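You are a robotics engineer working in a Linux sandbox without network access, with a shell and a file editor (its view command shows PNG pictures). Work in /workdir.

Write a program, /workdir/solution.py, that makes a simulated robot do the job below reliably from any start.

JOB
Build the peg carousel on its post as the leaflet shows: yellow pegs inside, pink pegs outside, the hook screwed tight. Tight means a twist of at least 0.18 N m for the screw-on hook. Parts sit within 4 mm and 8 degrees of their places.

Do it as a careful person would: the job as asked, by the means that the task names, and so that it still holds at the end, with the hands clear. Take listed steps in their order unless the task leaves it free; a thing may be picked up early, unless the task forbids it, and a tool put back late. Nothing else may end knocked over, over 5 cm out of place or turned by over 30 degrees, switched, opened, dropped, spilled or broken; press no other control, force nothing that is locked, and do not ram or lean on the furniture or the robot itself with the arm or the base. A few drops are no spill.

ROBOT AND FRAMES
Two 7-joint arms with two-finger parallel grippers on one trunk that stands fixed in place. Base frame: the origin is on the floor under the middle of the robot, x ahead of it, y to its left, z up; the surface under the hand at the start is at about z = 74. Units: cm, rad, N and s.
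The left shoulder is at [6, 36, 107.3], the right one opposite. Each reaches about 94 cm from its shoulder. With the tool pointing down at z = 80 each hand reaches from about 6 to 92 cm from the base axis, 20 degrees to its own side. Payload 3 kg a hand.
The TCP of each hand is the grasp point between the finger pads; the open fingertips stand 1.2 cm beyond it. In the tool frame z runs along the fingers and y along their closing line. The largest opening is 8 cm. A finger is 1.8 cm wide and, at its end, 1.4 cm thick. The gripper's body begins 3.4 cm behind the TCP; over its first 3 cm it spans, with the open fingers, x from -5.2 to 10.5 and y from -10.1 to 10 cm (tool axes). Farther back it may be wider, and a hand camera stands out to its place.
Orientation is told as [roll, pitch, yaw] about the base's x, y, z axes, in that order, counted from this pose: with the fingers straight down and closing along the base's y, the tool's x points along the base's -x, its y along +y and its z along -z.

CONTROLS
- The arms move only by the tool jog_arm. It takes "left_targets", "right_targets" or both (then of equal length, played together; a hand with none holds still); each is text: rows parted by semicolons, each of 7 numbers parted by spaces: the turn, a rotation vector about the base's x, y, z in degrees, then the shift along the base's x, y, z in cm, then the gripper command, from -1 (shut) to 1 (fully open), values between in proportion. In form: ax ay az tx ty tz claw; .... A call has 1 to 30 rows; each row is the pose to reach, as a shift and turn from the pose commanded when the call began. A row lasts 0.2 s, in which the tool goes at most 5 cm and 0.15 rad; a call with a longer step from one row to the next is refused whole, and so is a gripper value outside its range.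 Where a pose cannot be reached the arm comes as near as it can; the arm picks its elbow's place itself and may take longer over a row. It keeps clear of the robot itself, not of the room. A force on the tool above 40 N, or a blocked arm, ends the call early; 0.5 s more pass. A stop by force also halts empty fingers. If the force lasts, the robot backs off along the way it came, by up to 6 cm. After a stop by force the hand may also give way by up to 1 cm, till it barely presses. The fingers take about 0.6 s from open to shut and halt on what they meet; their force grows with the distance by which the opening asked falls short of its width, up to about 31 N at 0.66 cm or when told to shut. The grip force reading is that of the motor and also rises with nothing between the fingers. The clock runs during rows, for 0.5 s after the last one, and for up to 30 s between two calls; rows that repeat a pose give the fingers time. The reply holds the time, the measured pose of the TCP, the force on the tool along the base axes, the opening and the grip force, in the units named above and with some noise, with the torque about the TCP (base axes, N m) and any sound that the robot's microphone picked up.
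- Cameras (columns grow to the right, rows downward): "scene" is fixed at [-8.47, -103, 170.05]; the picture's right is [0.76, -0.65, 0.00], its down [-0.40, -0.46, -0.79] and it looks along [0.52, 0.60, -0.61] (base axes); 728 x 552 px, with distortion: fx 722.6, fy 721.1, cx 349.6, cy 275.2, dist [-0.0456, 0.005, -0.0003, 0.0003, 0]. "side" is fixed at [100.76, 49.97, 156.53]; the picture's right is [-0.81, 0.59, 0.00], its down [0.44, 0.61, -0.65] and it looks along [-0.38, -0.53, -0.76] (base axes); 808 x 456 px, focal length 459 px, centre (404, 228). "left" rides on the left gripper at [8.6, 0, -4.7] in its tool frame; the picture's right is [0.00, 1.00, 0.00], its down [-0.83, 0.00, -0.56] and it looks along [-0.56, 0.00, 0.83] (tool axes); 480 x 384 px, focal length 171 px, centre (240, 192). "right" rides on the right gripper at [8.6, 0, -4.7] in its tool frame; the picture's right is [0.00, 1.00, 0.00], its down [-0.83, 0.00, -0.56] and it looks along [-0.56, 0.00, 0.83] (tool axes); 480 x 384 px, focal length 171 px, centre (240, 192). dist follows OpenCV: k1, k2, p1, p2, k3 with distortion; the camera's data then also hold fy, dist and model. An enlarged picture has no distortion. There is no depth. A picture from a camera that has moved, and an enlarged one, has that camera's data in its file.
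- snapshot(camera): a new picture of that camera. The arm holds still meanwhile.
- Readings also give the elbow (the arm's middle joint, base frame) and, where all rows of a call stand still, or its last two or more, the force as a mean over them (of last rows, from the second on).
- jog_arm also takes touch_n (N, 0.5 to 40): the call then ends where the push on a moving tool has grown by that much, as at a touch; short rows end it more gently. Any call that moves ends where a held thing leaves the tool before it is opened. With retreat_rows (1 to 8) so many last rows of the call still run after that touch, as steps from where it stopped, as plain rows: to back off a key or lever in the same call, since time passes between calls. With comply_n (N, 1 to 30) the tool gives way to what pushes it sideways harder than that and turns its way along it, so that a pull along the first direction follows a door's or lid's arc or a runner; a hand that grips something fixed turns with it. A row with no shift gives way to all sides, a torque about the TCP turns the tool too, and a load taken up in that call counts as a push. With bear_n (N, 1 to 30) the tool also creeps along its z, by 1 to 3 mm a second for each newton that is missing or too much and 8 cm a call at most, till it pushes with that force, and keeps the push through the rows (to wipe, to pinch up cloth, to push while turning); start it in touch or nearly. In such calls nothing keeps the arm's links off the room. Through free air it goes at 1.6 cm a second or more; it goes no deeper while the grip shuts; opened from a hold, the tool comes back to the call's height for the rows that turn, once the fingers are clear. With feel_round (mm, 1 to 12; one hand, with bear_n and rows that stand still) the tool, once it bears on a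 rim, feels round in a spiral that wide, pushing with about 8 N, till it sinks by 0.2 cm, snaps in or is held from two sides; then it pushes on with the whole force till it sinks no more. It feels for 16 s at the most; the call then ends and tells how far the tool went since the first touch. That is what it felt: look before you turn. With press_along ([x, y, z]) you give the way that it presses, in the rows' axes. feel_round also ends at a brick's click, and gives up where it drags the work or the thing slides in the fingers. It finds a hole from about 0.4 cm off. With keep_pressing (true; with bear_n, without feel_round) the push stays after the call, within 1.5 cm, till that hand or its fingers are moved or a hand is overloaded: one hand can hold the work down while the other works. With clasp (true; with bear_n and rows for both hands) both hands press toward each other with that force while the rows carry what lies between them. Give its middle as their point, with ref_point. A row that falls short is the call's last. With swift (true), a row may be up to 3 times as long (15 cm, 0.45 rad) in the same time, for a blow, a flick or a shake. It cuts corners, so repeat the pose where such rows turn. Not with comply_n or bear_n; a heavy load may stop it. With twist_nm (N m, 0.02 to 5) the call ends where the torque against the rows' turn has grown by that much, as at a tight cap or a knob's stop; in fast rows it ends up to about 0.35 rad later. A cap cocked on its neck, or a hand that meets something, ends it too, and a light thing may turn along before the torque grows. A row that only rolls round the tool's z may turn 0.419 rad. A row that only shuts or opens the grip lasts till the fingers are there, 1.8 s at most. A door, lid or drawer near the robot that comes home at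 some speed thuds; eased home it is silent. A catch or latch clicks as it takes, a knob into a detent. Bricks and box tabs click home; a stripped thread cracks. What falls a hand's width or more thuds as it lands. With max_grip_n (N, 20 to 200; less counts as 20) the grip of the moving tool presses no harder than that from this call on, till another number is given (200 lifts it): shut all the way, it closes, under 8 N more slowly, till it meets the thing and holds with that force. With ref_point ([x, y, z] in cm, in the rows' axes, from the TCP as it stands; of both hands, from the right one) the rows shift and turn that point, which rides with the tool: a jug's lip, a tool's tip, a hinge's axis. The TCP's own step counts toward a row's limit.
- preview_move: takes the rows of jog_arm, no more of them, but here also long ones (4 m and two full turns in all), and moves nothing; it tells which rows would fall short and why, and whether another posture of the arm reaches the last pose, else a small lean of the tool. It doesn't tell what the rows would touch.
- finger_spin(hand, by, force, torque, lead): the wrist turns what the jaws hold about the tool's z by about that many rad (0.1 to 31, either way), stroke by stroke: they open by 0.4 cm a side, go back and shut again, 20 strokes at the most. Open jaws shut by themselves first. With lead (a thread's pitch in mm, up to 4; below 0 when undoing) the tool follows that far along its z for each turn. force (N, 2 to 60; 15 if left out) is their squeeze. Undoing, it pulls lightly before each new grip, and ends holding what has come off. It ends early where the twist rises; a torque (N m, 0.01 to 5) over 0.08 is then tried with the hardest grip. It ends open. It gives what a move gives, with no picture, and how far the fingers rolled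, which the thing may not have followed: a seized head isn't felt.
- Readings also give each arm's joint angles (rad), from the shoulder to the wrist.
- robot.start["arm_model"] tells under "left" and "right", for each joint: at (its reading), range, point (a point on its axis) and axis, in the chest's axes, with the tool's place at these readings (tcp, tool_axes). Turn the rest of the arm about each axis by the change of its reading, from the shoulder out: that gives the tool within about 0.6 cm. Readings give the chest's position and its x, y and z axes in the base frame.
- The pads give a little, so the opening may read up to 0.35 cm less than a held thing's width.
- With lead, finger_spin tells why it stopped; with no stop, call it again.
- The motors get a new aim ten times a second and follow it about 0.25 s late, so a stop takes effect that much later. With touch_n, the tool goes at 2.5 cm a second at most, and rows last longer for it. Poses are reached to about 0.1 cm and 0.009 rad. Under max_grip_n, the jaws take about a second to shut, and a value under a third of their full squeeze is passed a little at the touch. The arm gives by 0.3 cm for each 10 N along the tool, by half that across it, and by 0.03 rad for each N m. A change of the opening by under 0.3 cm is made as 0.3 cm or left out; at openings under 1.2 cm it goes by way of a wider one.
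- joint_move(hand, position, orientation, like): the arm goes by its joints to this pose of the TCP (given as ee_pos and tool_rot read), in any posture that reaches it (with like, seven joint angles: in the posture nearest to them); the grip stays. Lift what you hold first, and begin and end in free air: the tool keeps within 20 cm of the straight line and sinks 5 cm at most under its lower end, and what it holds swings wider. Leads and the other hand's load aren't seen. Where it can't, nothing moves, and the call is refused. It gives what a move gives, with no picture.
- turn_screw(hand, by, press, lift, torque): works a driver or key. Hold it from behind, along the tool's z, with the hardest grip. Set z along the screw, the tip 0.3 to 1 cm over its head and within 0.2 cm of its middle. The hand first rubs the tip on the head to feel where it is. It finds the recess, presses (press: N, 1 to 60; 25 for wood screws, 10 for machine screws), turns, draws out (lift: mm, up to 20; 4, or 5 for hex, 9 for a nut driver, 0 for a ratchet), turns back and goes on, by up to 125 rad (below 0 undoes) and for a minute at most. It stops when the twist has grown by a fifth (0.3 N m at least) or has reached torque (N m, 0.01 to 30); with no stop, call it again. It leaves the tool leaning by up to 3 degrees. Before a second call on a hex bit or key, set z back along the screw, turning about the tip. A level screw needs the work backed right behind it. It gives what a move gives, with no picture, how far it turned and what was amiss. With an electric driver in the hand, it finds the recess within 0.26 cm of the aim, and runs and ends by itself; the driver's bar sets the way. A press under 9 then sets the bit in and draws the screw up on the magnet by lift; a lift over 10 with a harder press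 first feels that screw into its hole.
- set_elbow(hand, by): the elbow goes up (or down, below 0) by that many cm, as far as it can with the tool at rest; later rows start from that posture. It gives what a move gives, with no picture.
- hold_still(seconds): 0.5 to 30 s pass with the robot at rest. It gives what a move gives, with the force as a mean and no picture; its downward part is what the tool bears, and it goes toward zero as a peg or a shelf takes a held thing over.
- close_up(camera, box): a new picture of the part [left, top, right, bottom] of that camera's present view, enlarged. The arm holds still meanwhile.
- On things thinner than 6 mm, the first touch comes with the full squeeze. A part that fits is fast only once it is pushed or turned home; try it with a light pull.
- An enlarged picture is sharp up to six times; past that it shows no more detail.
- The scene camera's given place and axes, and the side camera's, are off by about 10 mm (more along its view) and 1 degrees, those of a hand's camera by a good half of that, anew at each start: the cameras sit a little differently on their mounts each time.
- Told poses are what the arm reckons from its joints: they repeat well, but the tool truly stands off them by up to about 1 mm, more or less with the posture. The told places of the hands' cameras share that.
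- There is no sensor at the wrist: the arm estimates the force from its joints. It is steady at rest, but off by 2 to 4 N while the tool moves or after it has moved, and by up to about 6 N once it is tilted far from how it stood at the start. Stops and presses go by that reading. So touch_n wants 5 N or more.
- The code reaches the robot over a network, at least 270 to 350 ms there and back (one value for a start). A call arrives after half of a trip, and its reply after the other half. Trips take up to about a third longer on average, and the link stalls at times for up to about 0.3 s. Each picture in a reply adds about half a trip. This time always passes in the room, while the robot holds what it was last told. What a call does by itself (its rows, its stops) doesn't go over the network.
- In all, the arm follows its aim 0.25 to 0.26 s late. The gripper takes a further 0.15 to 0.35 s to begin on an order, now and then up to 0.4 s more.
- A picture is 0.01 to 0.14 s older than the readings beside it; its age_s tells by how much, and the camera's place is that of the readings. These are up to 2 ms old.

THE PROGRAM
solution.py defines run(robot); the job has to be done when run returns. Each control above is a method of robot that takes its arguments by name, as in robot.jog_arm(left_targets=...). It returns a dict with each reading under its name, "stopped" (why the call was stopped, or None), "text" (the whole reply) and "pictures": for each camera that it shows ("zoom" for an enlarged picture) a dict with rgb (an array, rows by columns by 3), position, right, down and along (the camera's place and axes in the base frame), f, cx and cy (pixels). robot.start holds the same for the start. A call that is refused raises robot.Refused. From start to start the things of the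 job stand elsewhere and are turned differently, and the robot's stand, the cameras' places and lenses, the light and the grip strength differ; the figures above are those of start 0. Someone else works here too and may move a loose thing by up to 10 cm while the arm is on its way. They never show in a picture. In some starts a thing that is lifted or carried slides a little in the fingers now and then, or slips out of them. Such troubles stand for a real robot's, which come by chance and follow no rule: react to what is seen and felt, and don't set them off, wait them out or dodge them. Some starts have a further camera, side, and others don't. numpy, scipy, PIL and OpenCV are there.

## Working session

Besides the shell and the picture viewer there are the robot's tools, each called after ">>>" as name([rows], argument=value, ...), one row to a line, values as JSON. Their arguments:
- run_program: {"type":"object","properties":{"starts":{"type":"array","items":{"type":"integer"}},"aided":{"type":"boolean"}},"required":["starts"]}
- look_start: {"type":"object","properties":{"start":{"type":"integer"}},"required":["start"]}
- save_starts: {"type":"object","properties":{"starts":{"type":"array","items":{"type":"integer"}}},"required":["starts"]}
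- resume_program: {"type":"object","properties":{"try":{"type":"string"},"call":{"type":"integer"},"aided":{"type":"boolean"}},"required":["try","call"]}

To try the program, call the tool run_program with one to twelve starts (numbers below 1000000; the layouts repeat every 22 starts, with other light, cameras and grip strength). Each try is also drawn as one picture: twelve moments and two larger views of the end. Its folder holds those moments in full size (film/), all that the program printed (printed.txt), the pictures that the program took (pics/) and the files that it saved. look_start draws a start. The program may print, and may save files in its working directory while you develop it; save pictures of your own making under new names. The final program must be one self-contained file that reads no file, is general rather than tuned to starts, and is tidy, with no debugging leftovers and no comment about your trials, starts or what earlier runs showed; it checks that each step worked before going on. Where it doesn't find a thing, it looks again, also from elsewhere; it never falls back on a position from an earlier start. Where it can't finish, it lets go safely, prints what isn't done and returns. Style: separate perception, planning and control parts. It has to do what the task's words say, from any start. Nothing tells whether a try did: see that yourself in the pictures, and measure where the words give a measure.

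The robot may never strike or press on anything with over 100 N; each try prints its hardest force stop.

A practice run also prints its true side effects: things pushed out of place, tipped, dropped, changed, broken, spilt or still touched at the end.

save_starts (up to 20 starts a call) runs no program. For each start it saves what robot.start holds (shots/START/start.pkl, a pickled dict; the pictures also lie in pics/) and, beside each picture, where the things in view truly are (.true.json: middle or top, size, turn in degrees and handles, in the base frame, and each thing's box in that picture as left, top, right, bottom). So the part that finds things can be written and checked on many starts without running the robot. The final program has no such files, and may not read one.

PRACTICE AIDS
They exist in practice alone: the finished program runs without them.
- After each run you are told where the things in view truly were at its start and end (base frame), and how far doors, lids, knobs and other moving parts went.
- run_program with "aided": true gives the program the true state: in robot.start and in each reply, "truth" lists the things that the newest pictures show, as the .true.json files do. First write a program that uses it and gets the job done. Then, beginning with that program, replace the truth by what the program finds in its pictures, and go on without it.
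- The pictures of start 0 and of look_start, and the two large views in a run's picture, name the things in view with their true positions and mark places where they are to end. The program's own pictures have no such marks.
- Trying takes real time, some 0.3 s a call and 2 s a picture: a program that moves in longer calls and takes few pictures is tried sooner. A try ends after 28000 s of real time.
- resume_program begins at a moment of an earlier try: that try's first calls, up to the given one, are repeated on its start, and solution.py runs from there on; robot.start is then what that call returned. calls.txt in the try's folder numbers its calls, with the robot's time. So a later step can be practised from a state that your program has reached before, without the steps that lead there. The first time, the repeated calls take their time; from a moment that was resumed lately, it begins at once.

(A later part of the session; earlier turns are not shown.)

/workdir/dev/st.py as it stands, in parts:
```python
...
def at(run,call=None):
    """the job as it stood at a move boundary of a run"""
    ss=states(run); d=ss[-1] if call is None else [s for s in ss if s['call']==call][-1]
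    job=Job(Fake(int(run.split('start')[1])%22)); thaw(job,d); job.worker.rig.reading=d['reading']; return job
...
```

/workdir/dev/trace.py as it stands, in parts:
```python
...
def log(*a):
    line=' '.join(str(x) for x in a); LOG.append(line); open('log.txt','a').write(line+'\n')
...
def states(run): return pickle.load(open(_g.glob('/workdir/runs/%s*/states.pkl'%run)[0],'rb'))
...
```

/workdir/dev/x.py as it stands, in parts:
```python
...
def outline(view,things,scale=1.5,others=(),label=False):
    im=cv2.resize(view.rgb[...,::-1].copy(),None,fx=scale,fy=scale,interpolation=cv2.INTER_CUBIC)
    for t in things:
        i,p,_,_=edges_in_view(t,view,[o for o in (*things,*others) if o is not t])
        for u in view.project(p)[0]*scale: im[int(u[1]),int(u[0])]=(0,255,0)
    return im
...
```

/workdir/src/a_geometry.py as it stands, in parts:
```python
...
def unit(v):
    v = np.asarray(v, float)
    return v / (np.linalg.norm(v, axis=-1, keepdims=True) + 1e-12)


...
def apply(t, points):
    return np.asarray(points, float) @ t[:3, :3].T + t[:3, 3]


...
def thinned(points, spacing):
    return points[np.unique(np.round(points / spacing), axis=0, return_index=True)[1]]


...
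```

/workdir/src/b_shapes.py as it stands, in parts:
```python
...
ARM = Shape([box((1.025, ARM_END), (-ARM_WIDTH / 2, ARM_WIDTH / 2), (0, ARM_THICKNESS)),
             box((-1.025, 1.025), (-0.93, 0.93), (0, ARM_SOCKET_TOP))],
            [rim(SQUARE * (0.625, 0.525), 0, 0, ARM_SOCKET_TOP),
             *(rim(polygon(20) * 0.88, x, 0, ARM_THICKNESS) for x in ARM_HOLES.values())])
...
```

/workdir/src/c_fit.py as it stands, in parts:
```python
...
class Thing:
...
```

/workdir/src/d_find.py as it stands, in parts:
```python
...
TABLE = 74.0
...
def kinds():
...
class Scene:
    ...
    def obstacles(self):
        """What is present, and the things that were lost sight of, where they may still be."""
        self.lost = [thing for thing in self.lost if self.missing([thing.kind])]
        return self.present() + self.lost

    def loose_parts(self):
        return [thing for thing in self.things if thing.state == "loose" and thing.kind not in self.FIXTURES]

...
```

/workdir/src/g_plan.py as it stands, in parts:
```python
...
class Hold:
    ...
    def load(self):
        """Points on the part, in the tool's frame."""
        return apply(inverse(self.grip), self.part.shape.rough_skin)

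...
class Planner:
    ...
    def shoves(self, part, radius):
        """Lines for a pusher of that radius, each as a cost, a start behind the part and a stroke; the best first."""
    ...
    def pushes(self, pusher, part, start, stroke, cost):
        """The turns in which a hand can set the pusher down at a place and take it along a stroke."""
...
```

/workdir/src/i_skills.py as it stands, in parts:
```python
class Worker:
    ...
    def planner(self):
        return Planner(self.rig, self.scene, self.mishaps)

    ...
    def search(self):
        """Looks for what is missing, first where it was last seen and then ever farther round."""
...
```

```bash
cd /workdir; grep "aside\|straighten\|centre_hub" runs/040_start12[01]/log.txt | cut -c1-140; cat dev/margins.py | head -40; ls runs/040_start120; python dev/drops.py 34 | tail -12
```

```text
runs/040_start120/log.txt:      aside [1.09, 0.77, 1.1, 1.41, 0.97, 1.33]
runs/040_start120/log.txt:#612 t1171 r1057 centre_hub
runs/040_start120/log.txt:      aside [0.29, 0.17, 0.34, 0.66, 0.2, 0.54]
runs/040_start120/log.txt:#637 t1219 r1095 centre_hub
runs/040_start120/log.txt:      aside [-0.17, -0.31, -0.13, 0.18, -0.26, 0.06]
runs/040_start120/log.txt:      aside [0.23, -0.06, -0.04, 0.36, -0.03, 0.35]
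runs/040_start120/log.txt:#1247 t2442 r2143 straighten arm [ 34.87 -15.56  86.82]
runs/040_start120/log.txt:      aside [0.04, -0.24, -0.23, 0.09, -0.24, 0.17]
runs/040_start120/log.txt:#1276 t2494 r2171 straighten arm [ 43.12 -29.23  86.97]
runs/040_start120/log.txt:      aside [-0.0, -0.29, -0.28, 0.04, -0.27, 0.09]
runs/040_start120/log.txt:#1295 t2521 r2189 straighten arm [ 43.03 -29.21  86.97]
runs/040_start120/log.txt:      aside [-0.05, -0.33, -0.31, 0.01, -0.31, 0.05]
runs/040_start120/log.txt:#1314 t2549 r2210 centre_hub
runs/040_start120/log.txt:      aside [0.11, -0.17, -0.16, 0.16, -0.16, 0.21]
runs/040_start121/log.txt:      aside [-0.9, -0.72, -0.91, -1.15, -0.58, -0.35]
runs/040_start121/log.txt:#748 t1479 r1235 centre_hub
runs/040_start121/log.txt:      aside [-0.24, -0.07, -0.19, -0.48, 0.16, 0.44]
runs/040_start121/log.txt:      aside [-0.73, -0.42, -0.53, -0.97, -0.24, -0.31]
runs/040_start121/log.txt:#1285 t2500 r2055 straighten arm [ 65.68 -25.07  86.74]
runs/040_start121/log.txt:      aside [-0.68, -0.37, -0.45, -0.55, -0.2, -0.26]
runs/040_start121/log.txt:#1304 t2527 r2072 straighten arm [ 57.64 -29.29  86.85]
runs/040_start121/log.txt:      aside [-0.42, -0.31, -0.4, -0.5, -0.15, -0.22]
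runs/040_start121/log.txt:#1323 t2554 r2088 centre_hub
runs/040_start121/log.txt:      aside [-0.16, -0.05, -0.11, -0.26, 0.11, 0.09]
runs/040_start121/log.txt:#1345 t2587 r2119 centre_hub
runs/040_start121/log.txt:      aside [-0.14, -0.06, -0.14, -0.31, 0.09, 0.13]
runs/040_start121/log.txt:#1367 t2621 r2154 centre_hub
runs/040_start121/log.txt:      aside [-0.06, 0.05, -0.03, -0.23, 0.2, 0.27]
import glob,re,pickle,numpy as np,sys,collections
M=collections.defaultdict(list); n=0
for d in sorted(glob.glob('/workdir/runs/0[34]*')):
    if int(d.split('/')[-1][:3])<int(sys.argv[1]): continue
    ss=pickle.load(open(d+'/states.pkl','rb')); lo,hi=ss[-1]['table']; n+=1
    for l in open(d+'/log.txt'):
        if l.startswith('#') and l.split()[3] in('pick','put_down','hand_over'):
            p=np.array(re.findall(r'\[([^\]]*)\]',l)[-1].split(),float); k=next((k for k in('peg','hook','hub','arm') if ' '+k+' ' in l),'')
            M[l.split()[3],k].append(min((p[:2]-lo).min(),hi[1]-p[1]))
for k,v in sorted(M.items()): print(k,'per run',(np.histogram(v,[-9,3,5,7,9,12,15,99])[0]/n).round(2))
calls.txt
film
film.png
log.txt
pics
printed.txt
solution.py
states.pkl
arm 13 far pct50/90/max [4.4 5.9 6.4] nan 0
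    pick:h8/m15/d3 pick:h8/m17/d4 pick:h8/m35/d4 pick:h8/m30/d5 pick:h8/m11/d6 pick:h8/m27/d4 pick:h8/m12/d5 pick:h8/m6/d4 moun:h10/m17/d4 put_:h16/m35/d6 moun:h19/m24/d2 moun:h22/m30/d1 moun:h22/m31/d5
hook 2 far pct50/90/max [28.2 43.7 47.6] nan 0
    pick:h9/m4/d48 pick:h9/m14/d9
hub 4 far pct50/90/max [17.6 32.7 38.5] nan 0
    moun:h18/m19/d16 moun:h20/m26/d7 moun:h20/m23/d19 moun:h20/m23/d39
peg 29 far pct50/90/max [ 4.3 10.3 14.7] nan 4
    look:h7/m31/dnan pick:h8/m12/d1 put_:h8/m12/d4 put_:h9/m8/d3 put_:h9/m18/d12 hand:h10/m18/d6 hand:h10/m31/d1 hand:h11/m12/d4 put_:h12/m15/d1 put_:h12/m21/d6 look:h12/m36/dnan hand:h14/m16/dnan put_:h15/m16/d1 put_:h15/m15/d4 moun:h15/m15/d0 put_:h16/m17/d4 look:h16/m35/d11 put_:h16/m15/d2 look:h16/m19/d8 sear:h17/m32/dnan look:h17/m30/d7 sear:h17/m16/d6 look:h17/m29/d2 look:h18/m29/d7 moun:h22/m24/d9 look:h24/m12/d10 moun:h25/m24/d2 hand:h26/m25/d15 hand:h30/m32/d10
19 runs with drops
```

```bash
cd /workdir; grep -n "def aside" -B12 -A22 src/d_find.py
```

```text
491-                 for height in (HUB_SHOULDER, HOOK_CAUGHT - 0.2) for spin in all_round(12)]
492-        agreements = [self.refit(trial, views, 0.2, 0.05, SCREWING, without=hook) for trial in tries]
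493-        if max(agreements):
494-            hook.at = tries[np.argmax(agreements)].at
495-        return max(agreements) > 0
496-
497-    def true_place(self, arm):
498-        """Where a mounted arm would be if it had no play on its pin, and the hub none on the post."""
499-        hub = self.the("post").at @ FITTINGS["hub"].places[0]
500-        hub[:2, 3] = np.mean([each.at[:2, 3] for each in self.of("arm", "mounted")], axis=0)
501-        return min((hub @ place for place in FITTINGS["arm"].places), key=lambda at: gap(at, arm.at)[1])
502-
503:    def aside(self, arm):
504-        """How far a mounted arm's outer hole is anticlockwise of its true place."""
505-        return apply(inverse(self.true_place(arm)) @ arm.at, X * ARM_HOLES["pink"])[1]
506-
507:    def asides(self):
508-        return np.array([self.aside(arm) for arm in self.of("arm", "mounted")])
509-
510-    def see_in_hand(self, part, tool, views):
511-        """Refits a held part, which can only have slid and swung between the pads. Tells whether it is seen."""
512-        def fitted(swing):
513-            trial = part.moved(twisted(part.at, np.r_[0, 0, 0, swing * tool[:3, 1]], tool[:3, 3]))
514-            agreement = locate(trial, views, 1.8, 0.4, room, (), tool @ turn(X * np.pi / 2), kinds()[part.kind].rolls)
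515-            return (agreement - 0.2) * shows_colour(trial, views, ()) if swing else agreement, trial.at
516-
517-        room = leeway((0.6, 0.08, 0.6), (0.04, 0.25, 0.03), tool[:3, :3])
518-        tries = [fitted(0)]
519-        if tries[0][0] < 0.7:
520-            tries += [fitted(swing) for swing in (0.7, -0.7, 1.4, -1.4)]
521-        agreement, at = max(tries, key=lambda option: option[0])
522-        if agreement > 0.6:
523-            part.at = at
524-        return agreement > 0.6
525-
526-    def review(self, view, also=()):
527-        """Takes in a new picture: follows what has shifted, forgets what is gone and finds it anew."""
528-        for thing in [*self.loose_parts(), *self.of("rack")]:
529-            others = [*near(thing, self.present(), 20), *also]
```

```bash
cd /workdir; cat src/a_geometry.py | sed -n 1,288p | grep -v "^$" | cut -c1-130 | grep -n "^def \|^class \|^    def \|^[A-Z_]* *[,=]" ; sed -n '/^class Shape/,/^class Thing/p' src/a_geometry.py
```

```text
13:X, Y, Z = np.eye(3)
14:FINGERS_DOWN = np.diag([-1.0, 1.0, -1.0])
15:HANDS = ("left", "right")
16:OTHER = {"left": "right", "right": "left"}
17:def unit(v):
20:def rot(vector):
22:def rotvec(matrix):
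24:def pose(position=(0, 0, 0), axes=None):
30:def turn(vector):
32:def inverse(t):
34:def apply(t, points):
36:def shifted(t, by):
38:def frame(z, x_hint):
43:def spun(at, like):
46:def heading(angle):
48:def yaw_of(t):
50:def downward(position, yaw=0.0, pitch=0.0):
53:def angle_between(a, b):
55:def gap(a, b):
58:def steps_through(poses, step, swing):
66:def evenly(path, start, step, swing):
74:def blend(a, b, share):
77:def lowest(poses, corners):
80:def all_round(count, share=1.0):
82:def polygon(sides):
85:def pieces(length, spacing):
89:def thinned(points, spacing):
91:def spread_out(points, count):
98:class Solid:
100:    def __init__(self, outline, levels, at=None):
110:    def edges(self):
119:    def skin(self, spacing):
131:SQUARE = np.array([(1, -1), (1, 1), (-1, 1), (-1, -1)])
132:def box(xs, ys, zs, at=None):
136:def lathe(profile, sides=24, at=None):
139:def rod(a, b, radius, sides=10):
142:def rim(outline, x, y, z):
145:class Shape:
147:    def __init__(self, solids, rims=(), spacing=0.25, soft=(), rolls=False):
165:    def skin(self):
170:    def rough_skin(self):
173:    def core(self):
181:    def distance(self, points):
184:    def hides(self, eye, points, shrink=0.02, beyond=1.0):
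199:    def visible_edges(self, eye):
208:    def outward(self, index, eye):
class Shape:
    """A thing as convex solids plus the rims of its holes, with what is needed to find it in a picture."""

    def __init__(self, solids, rims=(), spacing=0.25, soft=(), rolls=False):
        self.solids, self.rims, self.rolls = [*solids, *soft], rims, rolls
        edges = [edge for solid in solids for edge in solid.edges()]
        edges += [(*edge[:4], False) for solid in soft for edge in solid.edges()
                  if abs(unit(edge[1] - edge[0]) @ solid.axis) > 0.5]
        edges += [(a, b, Z, Z, True) for line in rims for a, b in zip(line, np.roll(line, -1, axis=0))]
        rows = [(a + share * (b - a), unit(b - a), n1, n2, [crease, np.linalg.norm(b - a) / len(shares), 0])
                for a, b, n1, n2, crease in edges
                for shares in [pieces(np.linalg.norm(b - a), spacing)] for share in shares]
        self.points, self.tangents, self.normal1, self.normal2, extra = np.array(rows).transpose(1, 0, 2)
        self.crease, self.length = extra[:, 0] > 0, extra[:, 1]
        self.planes = np.vstack([solid.planes for solid in self.solids])
        self.starts = np.cumsum([0] + [len(solid.planes) for solid in self.solids[:-1]])
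        self.corners = np.vstack([solid.rings.reshape(-1, 3) for solid in self.solids])
        self.middle = (self.corners.min(0) + self.corners.max(0)) / 2
        self.radius = np.linalg.norm(self.corners - self.middle, axis=1).max()
        self.spacing = spacing

    @cached_property
    def skin(self):
        """Points spread evenly over the outer surface."""
        points = np.vstack([solid.skin(self.spacing * 1.2) for solid in self.solids])
        return thinned(points[self.distance(points) > -0.05], self.spacing * 1.2)

    @cached_property
    def rough_skin(self):
        return thinned(self.skin, 0.9)

    @cached_property
    def core(self):
        """A few dozen points a little under the surface, spread as widely as can be."""
        skins = [(solid.skin(self.spacing), solid.rings.mean((0, 1))) for solid in self.solids]
        points = np.vstack([skin + np.clip(0.5 * (middle - skin), -0.2, 0.2) for skin, middle in skins])
        for line in self.rims:
            reach = np.linalg.norm(line - line.mean(0), axis=1).max() + 0.2
            points = points[np.linalg.norm((points - line.mean(0))[:, :2], axis=1) > reach]
        return spread_out(points, 48)

    def distance(self, points):
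        """How far points lie outside the shape (a little short near its edges); below 0 inside."""
        return np.maximum.reduceat(points @ self.planes[:, :3].T + self.planes[:, 3], self.starts, axis=1).min(1)

    def hides(self, eye, points, shrink=0.02, beyond=1.0):
        """Whether the shape cuts the line from the eye to each point (or on, to `beyond` times as far)."""
        rays = points - eye
        to_middle = self.middle - eye
        near = np.linalg.norm(np.cross(unit(rays), to_middle), axis=1) < self.radius + 0.1 - min(shrink, 0)
        out = np.zeros(len(points), bool)
        if near.any():
            start = self.planes[:, :3] @ eye + self.planes[:, 3] + shrink
            slope = rays[near] @ self.planes[:, :3].T
            slope[np.abs(slope) < 1e-9] = 1e-9
            cut = -start / slope
            enter = np.maximum.reduceat(np.where(slope < 0, cut, 0), self.starts, axis=1)
            leave = np.minimum.reduceat(np.where(slope > 0, cut, beyond), self.starts, axis=1)
            out[near] = (np.maximum(enter, 0) < np.minimum(leave, beyond)).any(1)
        return out

    def visible_edges(self, eye):
        """Indices of the edge points seen from the eye, and whether each lies on the contour against the background."""
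        sight = eye - self.points
        front1, front2 = (sight * self.normal1).sum(1) > 0, (sight * self.normal2).sum(1) > 0
        index = np.flatnonzero((front1 != front2) | (front1 & front2 & self.crease))
        index = index[~self.hides(eye, self.points[index])]
        outward = self.outward(index, eye)
        contour = (front1 != front2)[index] & ~self.hides(eye, self.points[index] + 0.06 * outward, 0.0, 9.0)
        return index, outward, contour

    def outward(self, index, eye):
        """Directions across the edges and across the line of sight that point away from the body."""
        across = unit(np.cross(self.tangents[index], self.points[index] - eye))
        away = (across * (self.normal1[index] + self.normal2[index])).sum(1)
        return across * np.where(away < 0, -1, 1)[:, None]
```

```bash
cd /workdir; cat > dev/pushes.py <<'E'
# collects the pushes of earlier runs: state before, line, outcome
exec(open('/workdir/dev/st.py').read())
import glob,re
out=[]
for f in sorted(glob.glob('/workdir/runs/03[5-9]*/log.txt')+glob.glob('/workdir/runs/04*/log.txt')):
    run=f.split('/')[-2]
    if run.startswith('038'): continue
    L=open(f).read().split('\n'); ss=states(run)
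    for i,l in enumerate(L):
        m=re.match(r'#(\d+) t\d+ r\d+ push (\w+) ([a-z ]+) \[(.*?)\] from \[(.*?)\] by \[(.*?)\] tilt(\d+) cost(.*)',l)
        if not m: continue
        call=int(m.group(1)); p,s,b=[np.array(m.group(k).split(),float) for k in(4,5,6)]
        k=[j for j,d in enumerate(ss) if d['call']==call][-1]
        if ss[k+1]['call']-call<8: continue
        went=np.linalg.norm(b); how='ok'
        for l2 in L[i+1:]:
            if l2.startswith('#') and 'look_again' not in l2: break
            if ' stop ' in l2:
                q=np.array(re.search(r'\(\[(.*?)\], \[(.*?)\]\)',l2).group(1).split(','),float)
                if abs(q[2]-s[2])<1: went=np.linalg.norm((q-s)[:2]); how='slip' if 'left the tool' in l2 else 'touch'
                elif 'left the tool' not in l2: how='none'
        job=at(run,call); plan=job.worker.planner()
        part=min(job.scene.loose_parts(),key=lambda t:np.linalg.norm(t.middle-p))
        radius=0.6 if job.worker.hold else 1.45
        lines=[x for x in plan.shoves(part,radius) if np.linalg.norm(x[2]-b)<0.03]
        if not lines or how=='none': print(run,call,'no line'); continue
        # outcome: the part of that kind that is new after the search
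        before=[t.middle for t in job.scene.loose_parts() if t is not part]
        after=None
        for d in ss[k+2:k+4]:
            c=[Thing(kk,kinds()[kk].shape,a) for kk,a,st in d['things'] if kk==part.kind and st=='loose']
            c=[t for t in c if min(np.linalg.norm(t.middle-x) for x in before)>0.7]
            if c: after=min(c,key=lambda t:np.linalg.norm(t.middle-p-b*went/np.linalg.norm(b)/2)).at; break
        if after is None: print(run,call,'no outcome'); continue
        out.append(dict(run=run,call=call,kind=part.kind,at=part.at,radius=radius,start=lines[0][1],stroke=b,went=went,how=how,after=after,n=len(lines)))
pickle.dump(out,open('/workdir/data/pushes.pkl','wb'))
for o in out:
    sh=kinds()[o['kind']].shape; a=Thing('',sh,o['at']).middle; z=Thing('',sh,o['after']).middle; u=unit(o['stroke']); w=np.cross(Z,u)
    ax=o['at'][:3,2 if sh is not ARM else 0]
    print(o['run'][4:],o['call'],o['kind'][-3:],'r%.1f'%o['radius'],o['how'],'went %.1f'%o['went'],'off %.1f'%((o['start']-a)@w),'ang %.0f'%np.degrees(np.arctan2(ax@w,ax@u)),'-> ahead %.1f aside %.1f'%((z-a)@u,(z-a)@w))
E
time python dev/pushes.py 2>&1 | tail -100
```

```text
036_start52 231 no line
036_start52 248 no line
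036_start52 406 no line
036_start52 448 no line
Traceback (most recent call last):
  File "/workdir/dev/pushes.py", line 32, in <module>
    c=[t for t in c if min(np.linalg.norm(t.middle-x) for x in before)>0.7]
                       ~~~^^^^^^^^^^^^^^^^^^^^^^^^^^^^^^^^^^^^^^^^^^^^
ValueError: min() iterable argument is empty
real	0m5.091s
user	0m4.950s
sys	0m0.100s
```

```bash
cd /workdir; sed -i 's/if min(np.linalg.norm(t.middle-x) for x in before)>0.7/if all(np.linalg.norm(t.middle-x)>0.7 for x in before)/' dev/pushes.py; time python dev/pushes.py 2>&1 | tail -100
```

```text
036_start52 231 no line
036_start52 248 no line
036_start52 406 no line
036_start52 448 no line
039_start111 1528 no line
start40 239 peg r0.6 ok went 19.7 off -0.0 ang -168 -> ahead 18.9 aside -0.1
start41 236 peg r0.6 ok went 8.8 off 0.0 ang 85 -> ahead 6.5 aside 1.9
start45 287 arm r0.6 ok went 8.9 off 0.0 ang -111 -> ahead 6.2 aside -0.7
start45 362 peg r0.6 ok went 19.7 off -0.3 ang -83 -> ahead 13.7 aside -2.5
start45 976 peg r1.4 ok went 9.7 off 0.0 ang -113 -> ahead 7.0 aside -1.6
start49 229 peg r0.6 touch went 0.9 off 0.0 ang 150 -> ahead -0.1 aside -0.0
start47 326 peg r0.6 ok went 19.7 off -0.0 ang 11 -> ahead 4.8 aside -1.4
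start52 264 peg r0.6 ok went 14.2 off 0.0 ang -56 -> ahead 12.6 aside -0.5
start52 373 peg r0.6 touch went 7.2 off -0.0 ang 29 -> ahead 4.1 aside -0.6
start52 392 peg r0.6 touch went 4.6 off -0.0 ang 24 -> ahead 1.3 aside -0.6
start52 420 peg r0.6 touch went 4.9 off -0.3 ang 29 -> ahead 1.5 aside -1.1
start52 434 peg r0.6 touch went 1.1 off -0.0 ang 28 -> ahead 0.1 aside -0.0
start52 462 peg r0.6 ok went 14.1 off 0.3 ang 47 -> ahead 6.6 aside -1.4
start52 476 peg r0.6 ok went 14.4 off 0.0 ang 20 -> ahead 10.3 aside -1.2
start57 498 arm r0.6 touch went 0.1 off 0.3 ang -88 -> ahead 0.0 aside -0.1
start57 556 arm r0.6 touch went 6.0 off -0.0 ang -178 -> ahead 3.2 aside -0.2
start57 574 peg r0.6 ok went 19.7 off -0.0 ang -163 -> ahead 18.9 aside 0.4
start57 589 arm r0.6 ok went 20.0 off -0.6 ang -119 -> ahead 18.6 aside -0.3
start59 242 peg r0.6 ok went 9.4 off 0.3 ang 44 -> ahead 7.4 aside -1.1
start59 258 peg r0.6 ok went 13.7 off 0.0 ang -163 -> ahead 12.7 aside -1.9
start86 275 peg r0.6 ok went 20.0 off 0.0 ang 118 -> ahead 2.9 aside 2.3
start86 294 peg r0.6 ok went 13.7 off 0.0 ang 1 -> ahead 5.5 aside -2.0
start86 811 peg r1.4 touch went 0.5 off 0.0 ang 4 -> ahead 0.2 aside 0.1
start86 838 peg r1.4 touch went 0.1 off 0.0 ang 5 -> ahead 0.0 aside 0.0
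start86 851 peg r1.4 touch went 0.7 off 0.0 ang 4 -> ahead 0.5 aside 0.1
start100 221 peg r0.6 ok went 6.0 off 0.0 ang 63 -> ahead 4.8 aside -0.7
start100 236 peg r0.6 ok went 20.2 off 0.0 ang 15 -> ahead 6.4 aside -1.1
start100 251 peg r0.6 ok went 9.7 off 0.0 ang -33 -> ahead 6.3 aside 1.2
start102 245 peg r0.6 ok went 19.7 off 0.0 ang 166 -> ahead 1.6 aside 1.8
start102 262 peg r0.6 ok went 8.9 off 0.0 ang -75 -> ahead 7.8 aside 0.5
start104 204 peg r0.6 touch went 2.5 off -0.0 ang 160 -> ahead -0.3 aside 0.1
start104 305 peg r0.6 ok went 8.8 off -0.0 ang 101 -> ahead 5.4 aside 2.1
start106 224 peg r0.6 ok went 19.7 off 0.0 ang -169 -> ahead 18.9 aside 0.6
start108 308 peg r0.6 ok went 20.0 off -0.0 ang 118 -> ahead 3.6 aside 2.2
start108 326 peg r0.6 ok went 13.8 off -0.0 ang -157 -> ahead 1.3 aside -1.6
start108 342 peg r0.6 ok went 8.7 off 0.0 ang -168 -> ahead 4.5 aside -1.3
start108 1105 peg r0.6 ok went 19.7 off -0.0 ang 176 -> ahead 0.0 aside 0.0
start108 1140 peg r0.6 ok went 13.8 off 0.0 ang 86 -> ahead 7.3 aside 2.7
start108 1157 peg r0.6 ok went 20.0 off -0.0 ang -116 -> ahead 3.7 aside -2.5
start79 252 peg r0.6 ok went 8.7 off 0.0 ang -12 -> ahead 0.8 aside 0.3
start81 234 peg r0.6 ok went 13.7 off 0.0 ang -163 -> ahead 12.9 aside -1.4
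start81 1113 peg r0.6 ok went 9.0 off -0.0 ang 66 -> ahead 8.1 aside 0.5
start111 391 arm r0.6 ok went 8.9 off 0.0 ang -111 -> ahead 5.7 aside -1.0
start111 468 peg r0.6 touch went 7.5 off -0.0 ang -83 -> ahead 6.7 aside -0.8
start111 544 peg r0.6 ok went 14.0 off 0.0 ang -116 -> ahead 2.9 aside -1.9
start111 560 peg r0.6 ok went 14.8 off 0.0 ang -142 -> ahead 1.6 aside -2.6
start111 650 peg r0.6 ok went 19.7 off 0.3 ang 157 -> ahead 15.2 aside -3.4
start111 1542 peg r0.6 ok went 21.2 off 1.8 ang 16 -> ahead 0.3 aside -0.2
start111 1557 peg r0.6 ok went 13.7 off -0.0 ang 173 -> ahead 10.5 aside 3.7
start111 1571 peg r0.6 ok went 8.9 off -0.3 ang -60 -> ahead 5.5 aside 1.9
start111 1585 peg r0.6 ok went 19.9 off 0.0 ang 69 -> ahead 19.0 aside -0.4
start112 200 peg r0.6 ok went 19.7 off -0.0 ang -172 -> ahead 19.1 aside -1.3
start113 317 peg r0.6 ok went 19.7 off -0.0 ang 12 -> ahead 2.6 aside -2.1
start114 229 peg r0.6 ok went 8.7 off 0.0 ang -178 -> ahead 8.1 aside 1.7
start115 264 peg r0.6 touch went 0.5 off 0.0 ang 149 -> ahead 0.1 aside -0.0
start128 230 peg r0.6 ok went 19.7 off -0.0 ang -168 -> ahead 19.1 aside -0.1
start128 764 peg r0.6 ok went 13.8 off -0.0 ang 159 -> ahead 2.3 aside 1.9
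start128 843 peg r1.4 ok went 9.8 off 0.0 ang 134 -> ahead 4.6 aside 3.9
start116 283 peg r0.6 ok went 9.0 off 0.0 ang -61 -> ahead 8.0 aside 0.5
start117 1118 peg r0.6 ok went 19.7 off 0.0 ang -171 -> ahead 6.6 aside 3.9
start117 1133 peg r0.6 ok went 19.9 off 0.0 ang -87 -> ahead 13.2 aside -1.9
start118 231 arm r0.6 ok went 20.8 off -0.0 ang 26 -> ahead 3.3 aside -3.9
start118 248 peg r0.6 ok went 3.7 off -0.0 ang -175 -> ahead 3.2 aside -0.0
start118 262 peg r0.6 ok went 14.1 off 0.0 ang -56 -> ahead 13.1 aside 0.2
start118 372 peg r0.6 touch went 7.4 off 0.0 ang 25 -> ahead 3.1 aside -1.9
start118 391 peg r0.6 touch went 1.6 off 0.0 ang 35 -> ahead 0.2 aside -0.2
start118 405 peg r0.6 touch went 0.8 off -0.0 ang 40 -> ahead -0.0 aside -0.0
start118 419 peg r0.6 ok went 3.7 off -0.0 ang -163 -> ahead 0.4 aside -0.8
start118 433 peg r0.6 touch went 3.5 off -0.0 ang 44 -> ahead 2.1 aside -1.3
start118 447 peg r0.6 ok went 3.7 off -0.0 ang -164 -> ahead 3.2 aside -0.0
start118 461 peg r0.6 ok went 3.7 off -0.0 ang 10 -> ahead 2.5 aside 0.2
start118 475 peg r0.6 ok went 4.0 off -0.0 ang -94 -> ahead 3.3 aside -0.3
start118 489 peg r0.6 slip went 15.0 off 0.0 ang -166 -> ahead 3.0 aside -2.1
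start118 1139 peg r0.6 ok went 19.7 off 0.0 ang -165 -> ahead 1.6 aside -1.8
start118 1263 peg r0.6 ok went 8.7 off -0.0 ang 175 -> ahead 7.9 aside 1.4
start118 1486 peg r0.6 ok went 20.6 off 0.0 ang -38 -> ahead 17.2 aside 1.8
start118 1498 peg r0.6 ok went 19.7 off 0.0 ang -166 -> ahead 2.0 aside -2.0
start118 1549 peg r0.6 ok went 13.7 off -0.0 ang -168 -> ahead 2.2 aside -1.9
start118 1597 peg r0.6 ok went 8.7 off 0.0 ang -170 -> ahead 7.7 aside -1.6
start118 1644 peg r0.6 ok went 14.0 off 0.0 ang 119 -> ahead 3.1 aside 2.2
start119 196 peg r0.6 ok went 19.7 off -0.0 ang -1 -> ahead 19.1 aside 0.3
start120 211 peg r0.6 ok went 14.4 off -0.3 ang 38 -> ahead 12.1 aside -1.2
start121 263 peg r0.6 ok went 20.2 off -0.0 ang 57 -> ahead 13.2 aside -2.1
start122 219 peg r0.6 ok went 6.0 off 0.0 ang 63 -> ahead 5.1 aside -0.8
start122 234 peg r0.6 ok went 19.7 off -0.0 ang 172 -> ahead 8.8 aside 2.9
real	0m8.863s
user	0m8.710s
sys	0m0.120s
```

```bash
cd /workdir; head -12 src/a_geometry.py; sed -n '/^class Thing/,/^class /p' src/*.py | head -50; cat > /tmp/sim.py <<'E'
exec(open('/workdir/dev/st.py').read())
D=pickle.load(open('/workdir/data/pushes.pkl','rb'))
def flat(points): return points[...,0]+1j*points[...,1]
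def footprint(thing,spacing=0.2):
    skin=thing.skin(); return thinned(skin[skin[:,2]<TABLE+2.4]*(1,1,0),spacing)
class Slider:
    STEP=0.25
    def __init__(s,part,fixed,mu=0.5,rho=0.6,com=0.0,muw=0.5):
        s.mu,s.muw=mu,muw
        pts=flat(footprint(part)); s.middle=flat(part.middle)*(1-com)+com*flat(apply(part.at,part.shape.skin).mean(0))
        s.outline=pts-s.middle; s.gyr=rho*part.shape.radius
        span=np.arange(-30,30,0.2); s.corner=s.middle+span[0]*(1+1j)
        grid=np.ones((len(span),)*2,bool)
        for t in fixed:
            i=s.cell(flat(footprint(t,0.1))); grid[i]=False
        grid=~ndimage.binary_closing(~grid,iterations=2)
        s.gaps=ndimage.gaussian_filter((ndimage.distance_transform_edt(grid)-ndimage.distance_transform_edt(~grid))*0.2,1)
        gx,gy=np.gradient(s.gaps); s.away=np.exp(1j*np.arctan2(gy,gx))
    def cell(s,p):
        p=(p-s.corner)/0.2
        return tuple(np.clip(np.round(v).astype(int),0,299) for v in (p.real,p.imag))
    def run(s,starts,aheads,radius,steps):
        N=len(starts); rows=np.arange(N); place=np.full(N,s.middle); spin=np.ones(N,complex); track=[]; stuck=[]
        def nudge(k,normal,depth,slide,mu):
            lever=s.outline[k]*spin
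            def give(d): return 1+((lever.conj()*d).imag/s.gyr)**2
            push=np.maximum(depth,0)/give(normal)
            drag=np.clip(-(slide*(1j*normal).conj()).real/give(1j*normal),-mu*push,mu*push)
            imp=normal*(push+1j*drag)
            place[:]+=imp; spin[:]*=np.exp(1j*(lever.conj()*imp).imag/s.gyr**2)
        for step in range(1,steps+1):
            tip=starts+step*s.STEP*aheads; before=place[:,None]+s.outline*spin[:,None]
            for _ in range(4):
                pts=place[:,None]+s.outline*spin[:,None]
                k=np.abs(pts-tip[:,None]).argmin(1); p=pts[rows,k]; off=p-tip; depth=radius-np.abs(off)
                nudge(k,off/np.abs(off),depth,p-before[rows,k]-s.STEP*aheads,s.mu)
                pts=place[:,None]+s.outline*spin[:,None]
                k=s.gaps[s.cell(pts)].argmin(1); p=pts[rows,k]
                nudge(k,s.away[s.cell(p)],-s.gaps[s.cell(p)],p-before[rows,k],s.muw)
            track.append(place.copy()); stuck.append(depth>0.2)
        return np.array(track),np.maximum.accumulate(stuck)
from scipy import ndimage
cases=[]
for o in D:
    if o['how']=='touch' and o['went']<1 and not o['run'].endswith('118'): continue
    job=at(o['run'],o['call']); part=min(job.scene.loose_parts(),key=lambda t:np.linalg.norm(t.at-o['at']))
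    fixed=[t for t in job.scene.obstacles() if t not in job.scene.loose_parts() and t.skin()[:,2].min()<TABLE+2]
    cases.append((o,part,fixed))
def test(show=False,**kw):
    errs=[]; jam=[]
    for o,part,fixed in cases:
        s=Slider(part,fixed,**kw); u=flat(unit(o['stroke'])); n=int(np.linalg.norm(o['stroke'])/0.25)
        tr,st=s.run(flat(o['start'])+1j*u*np.array([-0.15,0,0.15]),np.full(3,u),o['radius'],n)
        idx=np.where(st.any(0),st.argmax(0),n-1); end=(tr[idx,np.arange(3)]-s.middle)/u
        real=(flat(Thing('',part.shape,o['after']).middle)-flat(part.middle))/u
        errs.append(abs(end.mean()-real)); jam.append((o['how']=='touch',st[-1].mean()))
        if show: print(o['run'][4:],o['call'],o['how'],'%.1f'%o['went'],'real',np.round(real,1),'sim',np.round(end,1),st[-1].astype(int))
    jam=np.array(jam,float)
    print(kw,'err median %.1f mean %.1f'%(np.median(errs),np.mean(errs)),'jam hit %.2f false %.2f'%(jam[jam[:,0]==1,1].mean(),jam[jam[:,0]==0,1].mean()))
print('naive',np.mean([abs((flat(Thing('',p.shape,o['after']).middle)-flat(p.middle))-flat(o['stroke'])*(1-0.7/np.linalg.norm(o['stroke']))) for o,p,f in cases]))
if __name__=='__main__':
  for mu in (0.2,0.5,0.9):
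    for com in (0,1,2):
        test(mu=mu,com=com,muw=mu)
E
time python /tmp/sim.py
```

```text
import itertools
from dataclasses import dataclass, field, replace
from functools import cached_property, lru_cache

import cv2
import numpy as np
from scipy.linalg import block_diag
from scipy.optimize import least_squares
from scipy.spatial import cKDTree
from scipy.spatial.transform import Rotation

# ======================================================================================================================
class Thing:
    kind: str
    shape: Shape
    at: np.ndarray
    colour: str = None
    views: list = field(default_factory=list)
    state: str = "loose"
    sure: bool = False
    lay_at: list = field(default_factory=list)

    @property
    def middle(self):
        return apply(self.at, self.shape.middle)

    def moved(self, at):
        return Thing(self.kind, self.shape, at, self.colour)

    def skin(self):
        return apply(self.at, self.shape.skin)

    def distance(self, points):
        return self.shape.distance(apply(inverse(self.at), points))


@dataclass
class Edges:
naive 7.541324133089435
{'mu': 0.2, 'com': 0, 'muw': 0.2} err median 2.7 mean 4.0 jam hit 0.09 false 0.03
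{'mu': 0.2, 'com': 1, 'muw': 0.2} err median 2.2 mean 3.7 jam hit 0.18 false 0.01
{'mu': 0.2, 'com': 2, 'muw': 0.2} err median 2.9 mean 4.3 jam hit 0.45 false 0.03
{'mu': 0.5, 'com': 0, 'muw': 0.5} err median 2.4 mean 3.9 jam hit 0.09 false 0.04
{'mu': 0.5, 'com': 1, 'muw': 0.5} err median 2.4 mean 3.8 jam hit 0.15 false 0.03
{'mu': 0.5, 'com': 2, 'muw': 0.5} err median 2.9 mean 4.3 jam hit 0.48 false 0.03
{'mu': 0.9, 'com': 0, 'muw': 0.9} err median 3.7 mean 4.6 jam hit 0.09 false 0.03
{'mu': 0.9, 'com': 1, 'muw': 0.9} err median 3.3 mean 4.4 jam hit 0.12 false 0.01
{'mu': 0.9, 'com': 2, 'muw': 0.9} err median 3.2 mean 4.6 jam hit 0.45 false 0.03
real	0m23.218s
user	0m23.138s
sys	0m0.068s
```

```bash
cd /workdir; cat > /tmp/s2.py <<'E'
exec(open('/tmp/sim.py').read().split("if __name__")[0])
for mu,muw,rho,com in ((0.3,1.0,0.6,1),(0.3,1.0,0.45,1),(0.3,1,0.8,1),(0.3,1.5,0.6,1.4),(0.1,1,0.6,1),(0.3,1,0.6,0.5)): test(mu=mu,muw=muw,rho=rho,com=com)
test(True,mu=0.3,muw=1.0,com=1)
E
time python /tmp/s2.py | cut -c1-130
```

```text
naive 7.541324133089435
{'mu': 0.3, 'muw': 1.0, 'rho': 0.6, 'com': 1} err median 2.1 mean 3.7 jam hit 0.12 false 0.04
{'mu': 0.3, 'muw': 1.0, 'rho': 0.45, 'com': 1} err median 3.2 mean 4.2 jam hit 0.12 false 0.04
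{'mu': 0.3, 'muw': 1, 'rho': 0.8, 'com': 1} err median 2.0 mean 3.4 jam hit 0.12 false 0.04
{'mu': 0.3, 'muw': 1.5, 'rho': 0.6, 'com': 1.4} err median 2.6 mean 4.0 jam hit 0.12 false 0.04
{'mu': 0.1, 'muw': 1, 'rho': 0.6, 'com': 1} err median 2.3 mean 3.8 jam hit 0.12 false 0.04
{'mu': 0.3, 'muw': 1, 'rho': 0.6, 'com': 0.5} err median 1.8 mean 3.3 jam hit 0.09 false 0.04
start40 239 ok 19.7 real (18.9-0.1j) sim [18.1-2.j  12.8-2.6j  9.8-2.5j] [0 0 0]
start41 236 ok 8.8 real (6.5+1.9j) sim [4.8+1.2j 5. +1.3j 5.8+1.3j] [0 0 0]
start45 287 ok 8.9 real (6.2-0.7j) sim [7.8-0.3j 7.7-0.4j 7.7-0.4j] [0 0 0]
start45 362 ok 19.7 real (13.7-2.5j) sim [7.2-1.9j 6.5-1.7j 6.3-1.6j] [0 0 0]
start45 976 ok 9.7 real (7-1.6j) sim [6.8-1.5j 5.2-1.9j 4.3-1.9j] [0 0 0]
start47 326 ok 19.7 real (4.8-1.4j) sim [5.2-2.1j 4.1-2.j  3.2-1.8j] [0 0 0]
start52 264 ok 14.2 real (12.6-0.5j) sim [11.5-0.8j 10. -1.3j  8.7-1.3j] [0 0 0]
start52 373 touch 7.2 real (4.1-0.6j) sim [6.2-2.3j 6.6-2.1j 5.6-2.j ] [0 0 0]
start52 392 touch 4.6 real (1.3-0.6j) sim [2.5-2.1j 2.6-1.9j 2.2-1.8j] [0 0 0]
start52 420 touch 4.9 real (1.5-1.1j) sim [1.2-0.8j 3.3-2.4j 2.4-2.2j] [1 0 0]
start52 434 touch 1.1 real (0.1-0j) sim [ 0.1-0.j  -0. -0.1j  0. -0.j ] [1 1 1]
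start52 462 ok 14.1 real (6.6-1.4j) sim [4.3-2.2j 4.8-2.1j 5.8-2.j ] [0 0 0]
start52 476 ok 14.4 real (10.3-1.2j) sim [7.3-2.2j 5.7-2.1j 4.7-1.9j] [0 0 0]
start57 556 touch 6.0 real (3.2-0.2j) sim [7.4-0.1j 7.3+0.1j 7.3+0.3j] [0 0 0]
start57 574 ok 19.7 real (18.9+0.4j) sim [3.5-2.j  2.7-1.8j 2. -1.6j] [0 0 0]
start57 589 ok 20.0 real (18.6-0.3j) sim [18.7-0.4j 18.7-0.5j 18.7-0.4j] [0 0 0]
start59 242 ok 9.4 real (7.4-1.1j) sim [7.4-0.7j 7.3-0.7j 7.1-1.j ] [0 0 0]
start59 258 ok 13.7 real (12.7-1.9j) sim [1.1-0.2j 1.2-0.3j 0.6-0.1j] [1 1 1]
start86 275 ok 20.0 real (2.9+2.3j) sim [2.4+1.3j 2.9+1.5j 3.2+1.7j] [0 0 0]
start86 294 ok 13.7 real (5.5-2j) sim [12.6+1.4j 12.9+0.3j 12.8-0.7j] [0 0 0]
start100 221 ok 6.0 real (4.8-0.7j) sim [4. +0.2j 4.3+0.1j 4.3+0.1j] [0 0 0]
start100 236 ok 20.2 real (6.4-1.1j) sim [5.8-1.7j 5.4-1.7j 3.7-1.7j] [0 0 1]
start100 251 ok 9.7 real (6.3+1.2j) sim [6.3+1.j  6.4+0.9j 6.5+0.8j] [0 0 0]
start102 245 ok 19.7 real (1.6+1.8j) sim [ 6.8+1.5j  8.3+1.6j 17.5-2.7j] [0 0 0]
start102 262 ok 8.9 real (7.8+0.5j) sim [6.5-1.j  5.8-1.1j 5.4-1.j ] [0 0 0]
start104 204 touch 2.5 real (-0.3+0.1j) sim [-0.3-2.4j -0.4-2.3j -0.4-2.3j] [0 0 0]
start104 305 ok 8.8 real (5.4+2.1j) sim [3.6+1.4j 4.3+1.4j 4.3+1.6j] [0 0 0]
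start106 224 ok 19.7 real (18.9+0.6j) sim [18.2+1.9j 13.2-2.9j 10.6-2.6j] [0 0 0]
start108 308 ok 20.0 real (3.6+2.2j) sim [2.3+1.4j 3.3+1.4j 3.3+1.6j] [0 0 0]
start108 326 ok 13.8 real (1.3-1.6j) sim [2.7-1.7j 1.9-1.6j 1.4-1.4j] [0 0 0]
start108 342 ok 8.7 real (4.5-1.3j) sim [7.9-0.j  7.8-0.6j 7.6-1.j ] [0 0 0]
start108 1105 ok 19.7 real (-0-0j) sim [14.3+3.j  18.7+1.j  12.9-3.2j] [0 0 0]
start108 1140 ok 13.8 real (7.3+2.7j) sim [4.7+1.1j 5.1+1.2j 5.5+1.3j] [0 0 0]
start108 1157 ok 20.0 real (3.7-2.5j) sim [4. -1.6j 3.1-1.5j 2.5-1.4j] [0 0 0]
start79 252 ok 8.7 real (0.8+0.3j) sim [1.4-1.7j 1.3-1.6j 1.1-1.5j] [0 0 0]
start81 234 ok 13.7 real (12.9-1.4j) sim [4.7-1.9j 1. -0.3j 0.8-0.1j] [0 1 1]
start81 1113 ok 9.0 real (8.1+0.5j) sim [5.9+0.9j 6.2+0.9j 6.8+0.6j] [0 0 0]
start111 391 ok 8.9 real (5.7-1j) sim [7.7-0.5j 7.7-0.3j 7.7-0.4j] [0 0 0]
start111 468 touch 7.5 real (6.7-0.8j) sim [6.3-1.6j 5.3-1.4j 5. -1.3j] [0 0 0]
start111 544 ok 14.0 real (2.9-1.9j) sim [3. -1.4j 2.9-1.3j 2.6-1.3j] [0 0 0]
start111 560 ok 14.8 real (1.6-2.6j) sim [0.3-0.1j 1.1-0.9j 1.1-0.9j] [1 0 0]
start111 650 ok 19.7 real (15.2-3.4j) sim [2.4+1.9j 3.6+2.j  3.8+2.3j] [0 0 0]
start111 1542 ok 21.2 real (0.3-0.2j) sim [1.1-0.2j 0.6-0.3j 0.4-0.3j] [0 0 0]
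start111 1557 ok 13.7 real (10.5+3.7j) sim [10.6+2.8j 12.7+0.7j 12.7-0.7j] [0 0 0]
start111 1571 ok 8.9 real (5.5+1.9j) sim [7.4+1.j  7.6+0.4j 7.6+0.3j] [0 0 0]
start111 1585 ok 19.9 real (19-0.4j) sim [6.4+1.3j 7.7+1.5j 8.2+1.6j] [0 0 0]
start112 200 ok 19.7 real (19.1-1.3j) sim [18.8+0.2j 15. -3.1j 11.4-2.9j] [0 0 0]
start113 317 ok 19.7 real (2.6-2.1j) sim [7.1-1.9j 5.9-1.7j 5. -1.6j] [0 0 0]
start114 229 ok 8.7 real (8.1+1.7j) sim [7.9+0.4j 7.9-0.1j 7.8-0.5j] [0 0 0]
start128 230 ok 19.7 real (19.1-0.1j) sim [18.8+0.8j 16.7-2.9j  2.6-1.6j] [0 0 0]
start128 764 ok 13.8 real (2.3+1.9j) sim [1.3+1.5j 1.6+1.7j 2. +1.9j] [0 0 0]
start128 843 ok 9.8 real (4.6+3.9j) sim [3.4+2.1j 3.9+2.2j 4.5+2.2j] [0 0 0]
start116 283 ok 9.0 real (8+0.5j) sim [7.3-0.4j 7.1-0.4j 6.6-0.6j] [0 0 0]
start117 1118 ok 19.7 real (6.6+3.9j) sim [18.4-1.8j 15. -3.2j 12.2-3.1j] [0 0 0]
start117 1133 ok 19.9 real (13.2-1.9j) sim [5.3-1.7j 4.8-1.5j 4.7-1.3j] [0 0 0]
start118 231 ok 20.8 real (3.3-3.9j) sim [4.8-3.4j 4. -3.3j 3.6-3.1j] [0 0 0]
start118 248 ok 3.7 real (3.2-0j) sim [2.9+0.1j 2.9-0.1j 2.9-0.1j] [0 0 0]
start118 262 ok 14.1 real (13.1+0.2j) sim [10.7-1.3j  9.8-1.3j  7.7-1.5j] [0 0 0]
start118 372 touch 7.4 real (3.1-1.9j) sim [9.3-2.3j 7.3-2.2j 6.1-2.j ] [0 0 0]
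start118 391 touch 1.6 real (0.2-0.2j) sim [3.4-2.2j 3.3-2.1j 3.3-2.j ] [0 0 0]
start118 405 touch 0.8 real (-0-0j) sim [3.6-2.2j 4.3-2.2j 2.7-2.1j] [0 0 0]
start118 419 ok 3.7 real (0.4-0.8j) sim [2.8+0.1j 1.9-0.5j 1.1-0.5j] [0 0 0]
start118 433 touch 3.5 real (2.1-1.3j) sim [4.8-2.5j 5.4-2.4j 6.6-2.2j] [0 0 0]
start118 447 ok 3.7 real (3.2-0j) sim [2.8+0.1j 1.2-0.8j 0.8-0.6j] [0 0 0]
start118 461 ok 3.7 real (2.5+0.2j) sim [2.9+0.2j 2.9+0.1j 0.5-0.j ] [0 0 1]
start118 475 ok 4.0 real (3.3-0.3j) sim [2.6-0.5j 2.5-0.4j 2.4-0.3j] [0 0 0]
start118 489 slip 15.0 real (3-2.1j) sim [17.9+2.3j  3.6-1.7j  2.3-1.5j] [0 0 0]
start118 1139 ok 19.7 real (1.6-1.8j) sim [18.7-0.8j  7.5-1.4j  5.8-1.2j] [0 0 0]
start118 1263 ok 8.7 real (7.9+1.4j) sim [7.6+0.9j 7.8+0.1j 7.8-0.4j] [0 0 0]
start118 1486 ok 20.6 real (17.2+1.8j) sim [11. +2.2j 14.5+2.4j 16.9+1.9j] [0 0 0]
start118 1498 ok 19.7 real (2-2j) sim [18.5+1.4j  3.6-1.8j  2.5-1.6j] [0 0 0]
start118 1549 ok 13.7 real (2.2-1.9j) sim [12.9-0.4j 12.3-1.7j  7.2-1.6j] [0 0 0]
start118 1597 ok 8.7 real (7.7-1.6j) sim [7.9+0.2j 7.9-0.3j 7.7-0.7j] [0 0 0]
start118 1644 ok 14.0 real (3.1+2.2j) sim [2.3+1.4j 4. +1.3j 4.3+1.5j] [0 0 0]
start119 196 ok 19.7 real (19.1+0.3j) sim [18.5+1.8j 18.8-1.2j 17.5-3.2j] [0 0 0]
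start120 211 ok 14.4 real (12.1-1.2j) sim [10.2+0.5j 10.7+0.4j 11.4-0.5j] [0 0 0]
start121 263 ok 20.2 real (13.2-2.1j) sim [ 8.5+1.4j 10. +1.6j 10.8+1.7j] [0 0 0]
start122 219 ok 6.0 real (5.1-0.8j) sim [4. +0.2j 4.3+0.1j 4.3+0.2j] [0 0 0]
start122 234 ok 19.7 real (8.8+2.9j) sim [11.3+3.j  13.4+3.2j 17.3+2.8j] [0 0 0]
{'mu': 0.3, 'muw': 1.0, 'com': 1} err median 2.1 mean 3.7 jam hit 0.12 false 0.04
real	0m19.009s
user	0m18.929s
sys	0m0.080s
```

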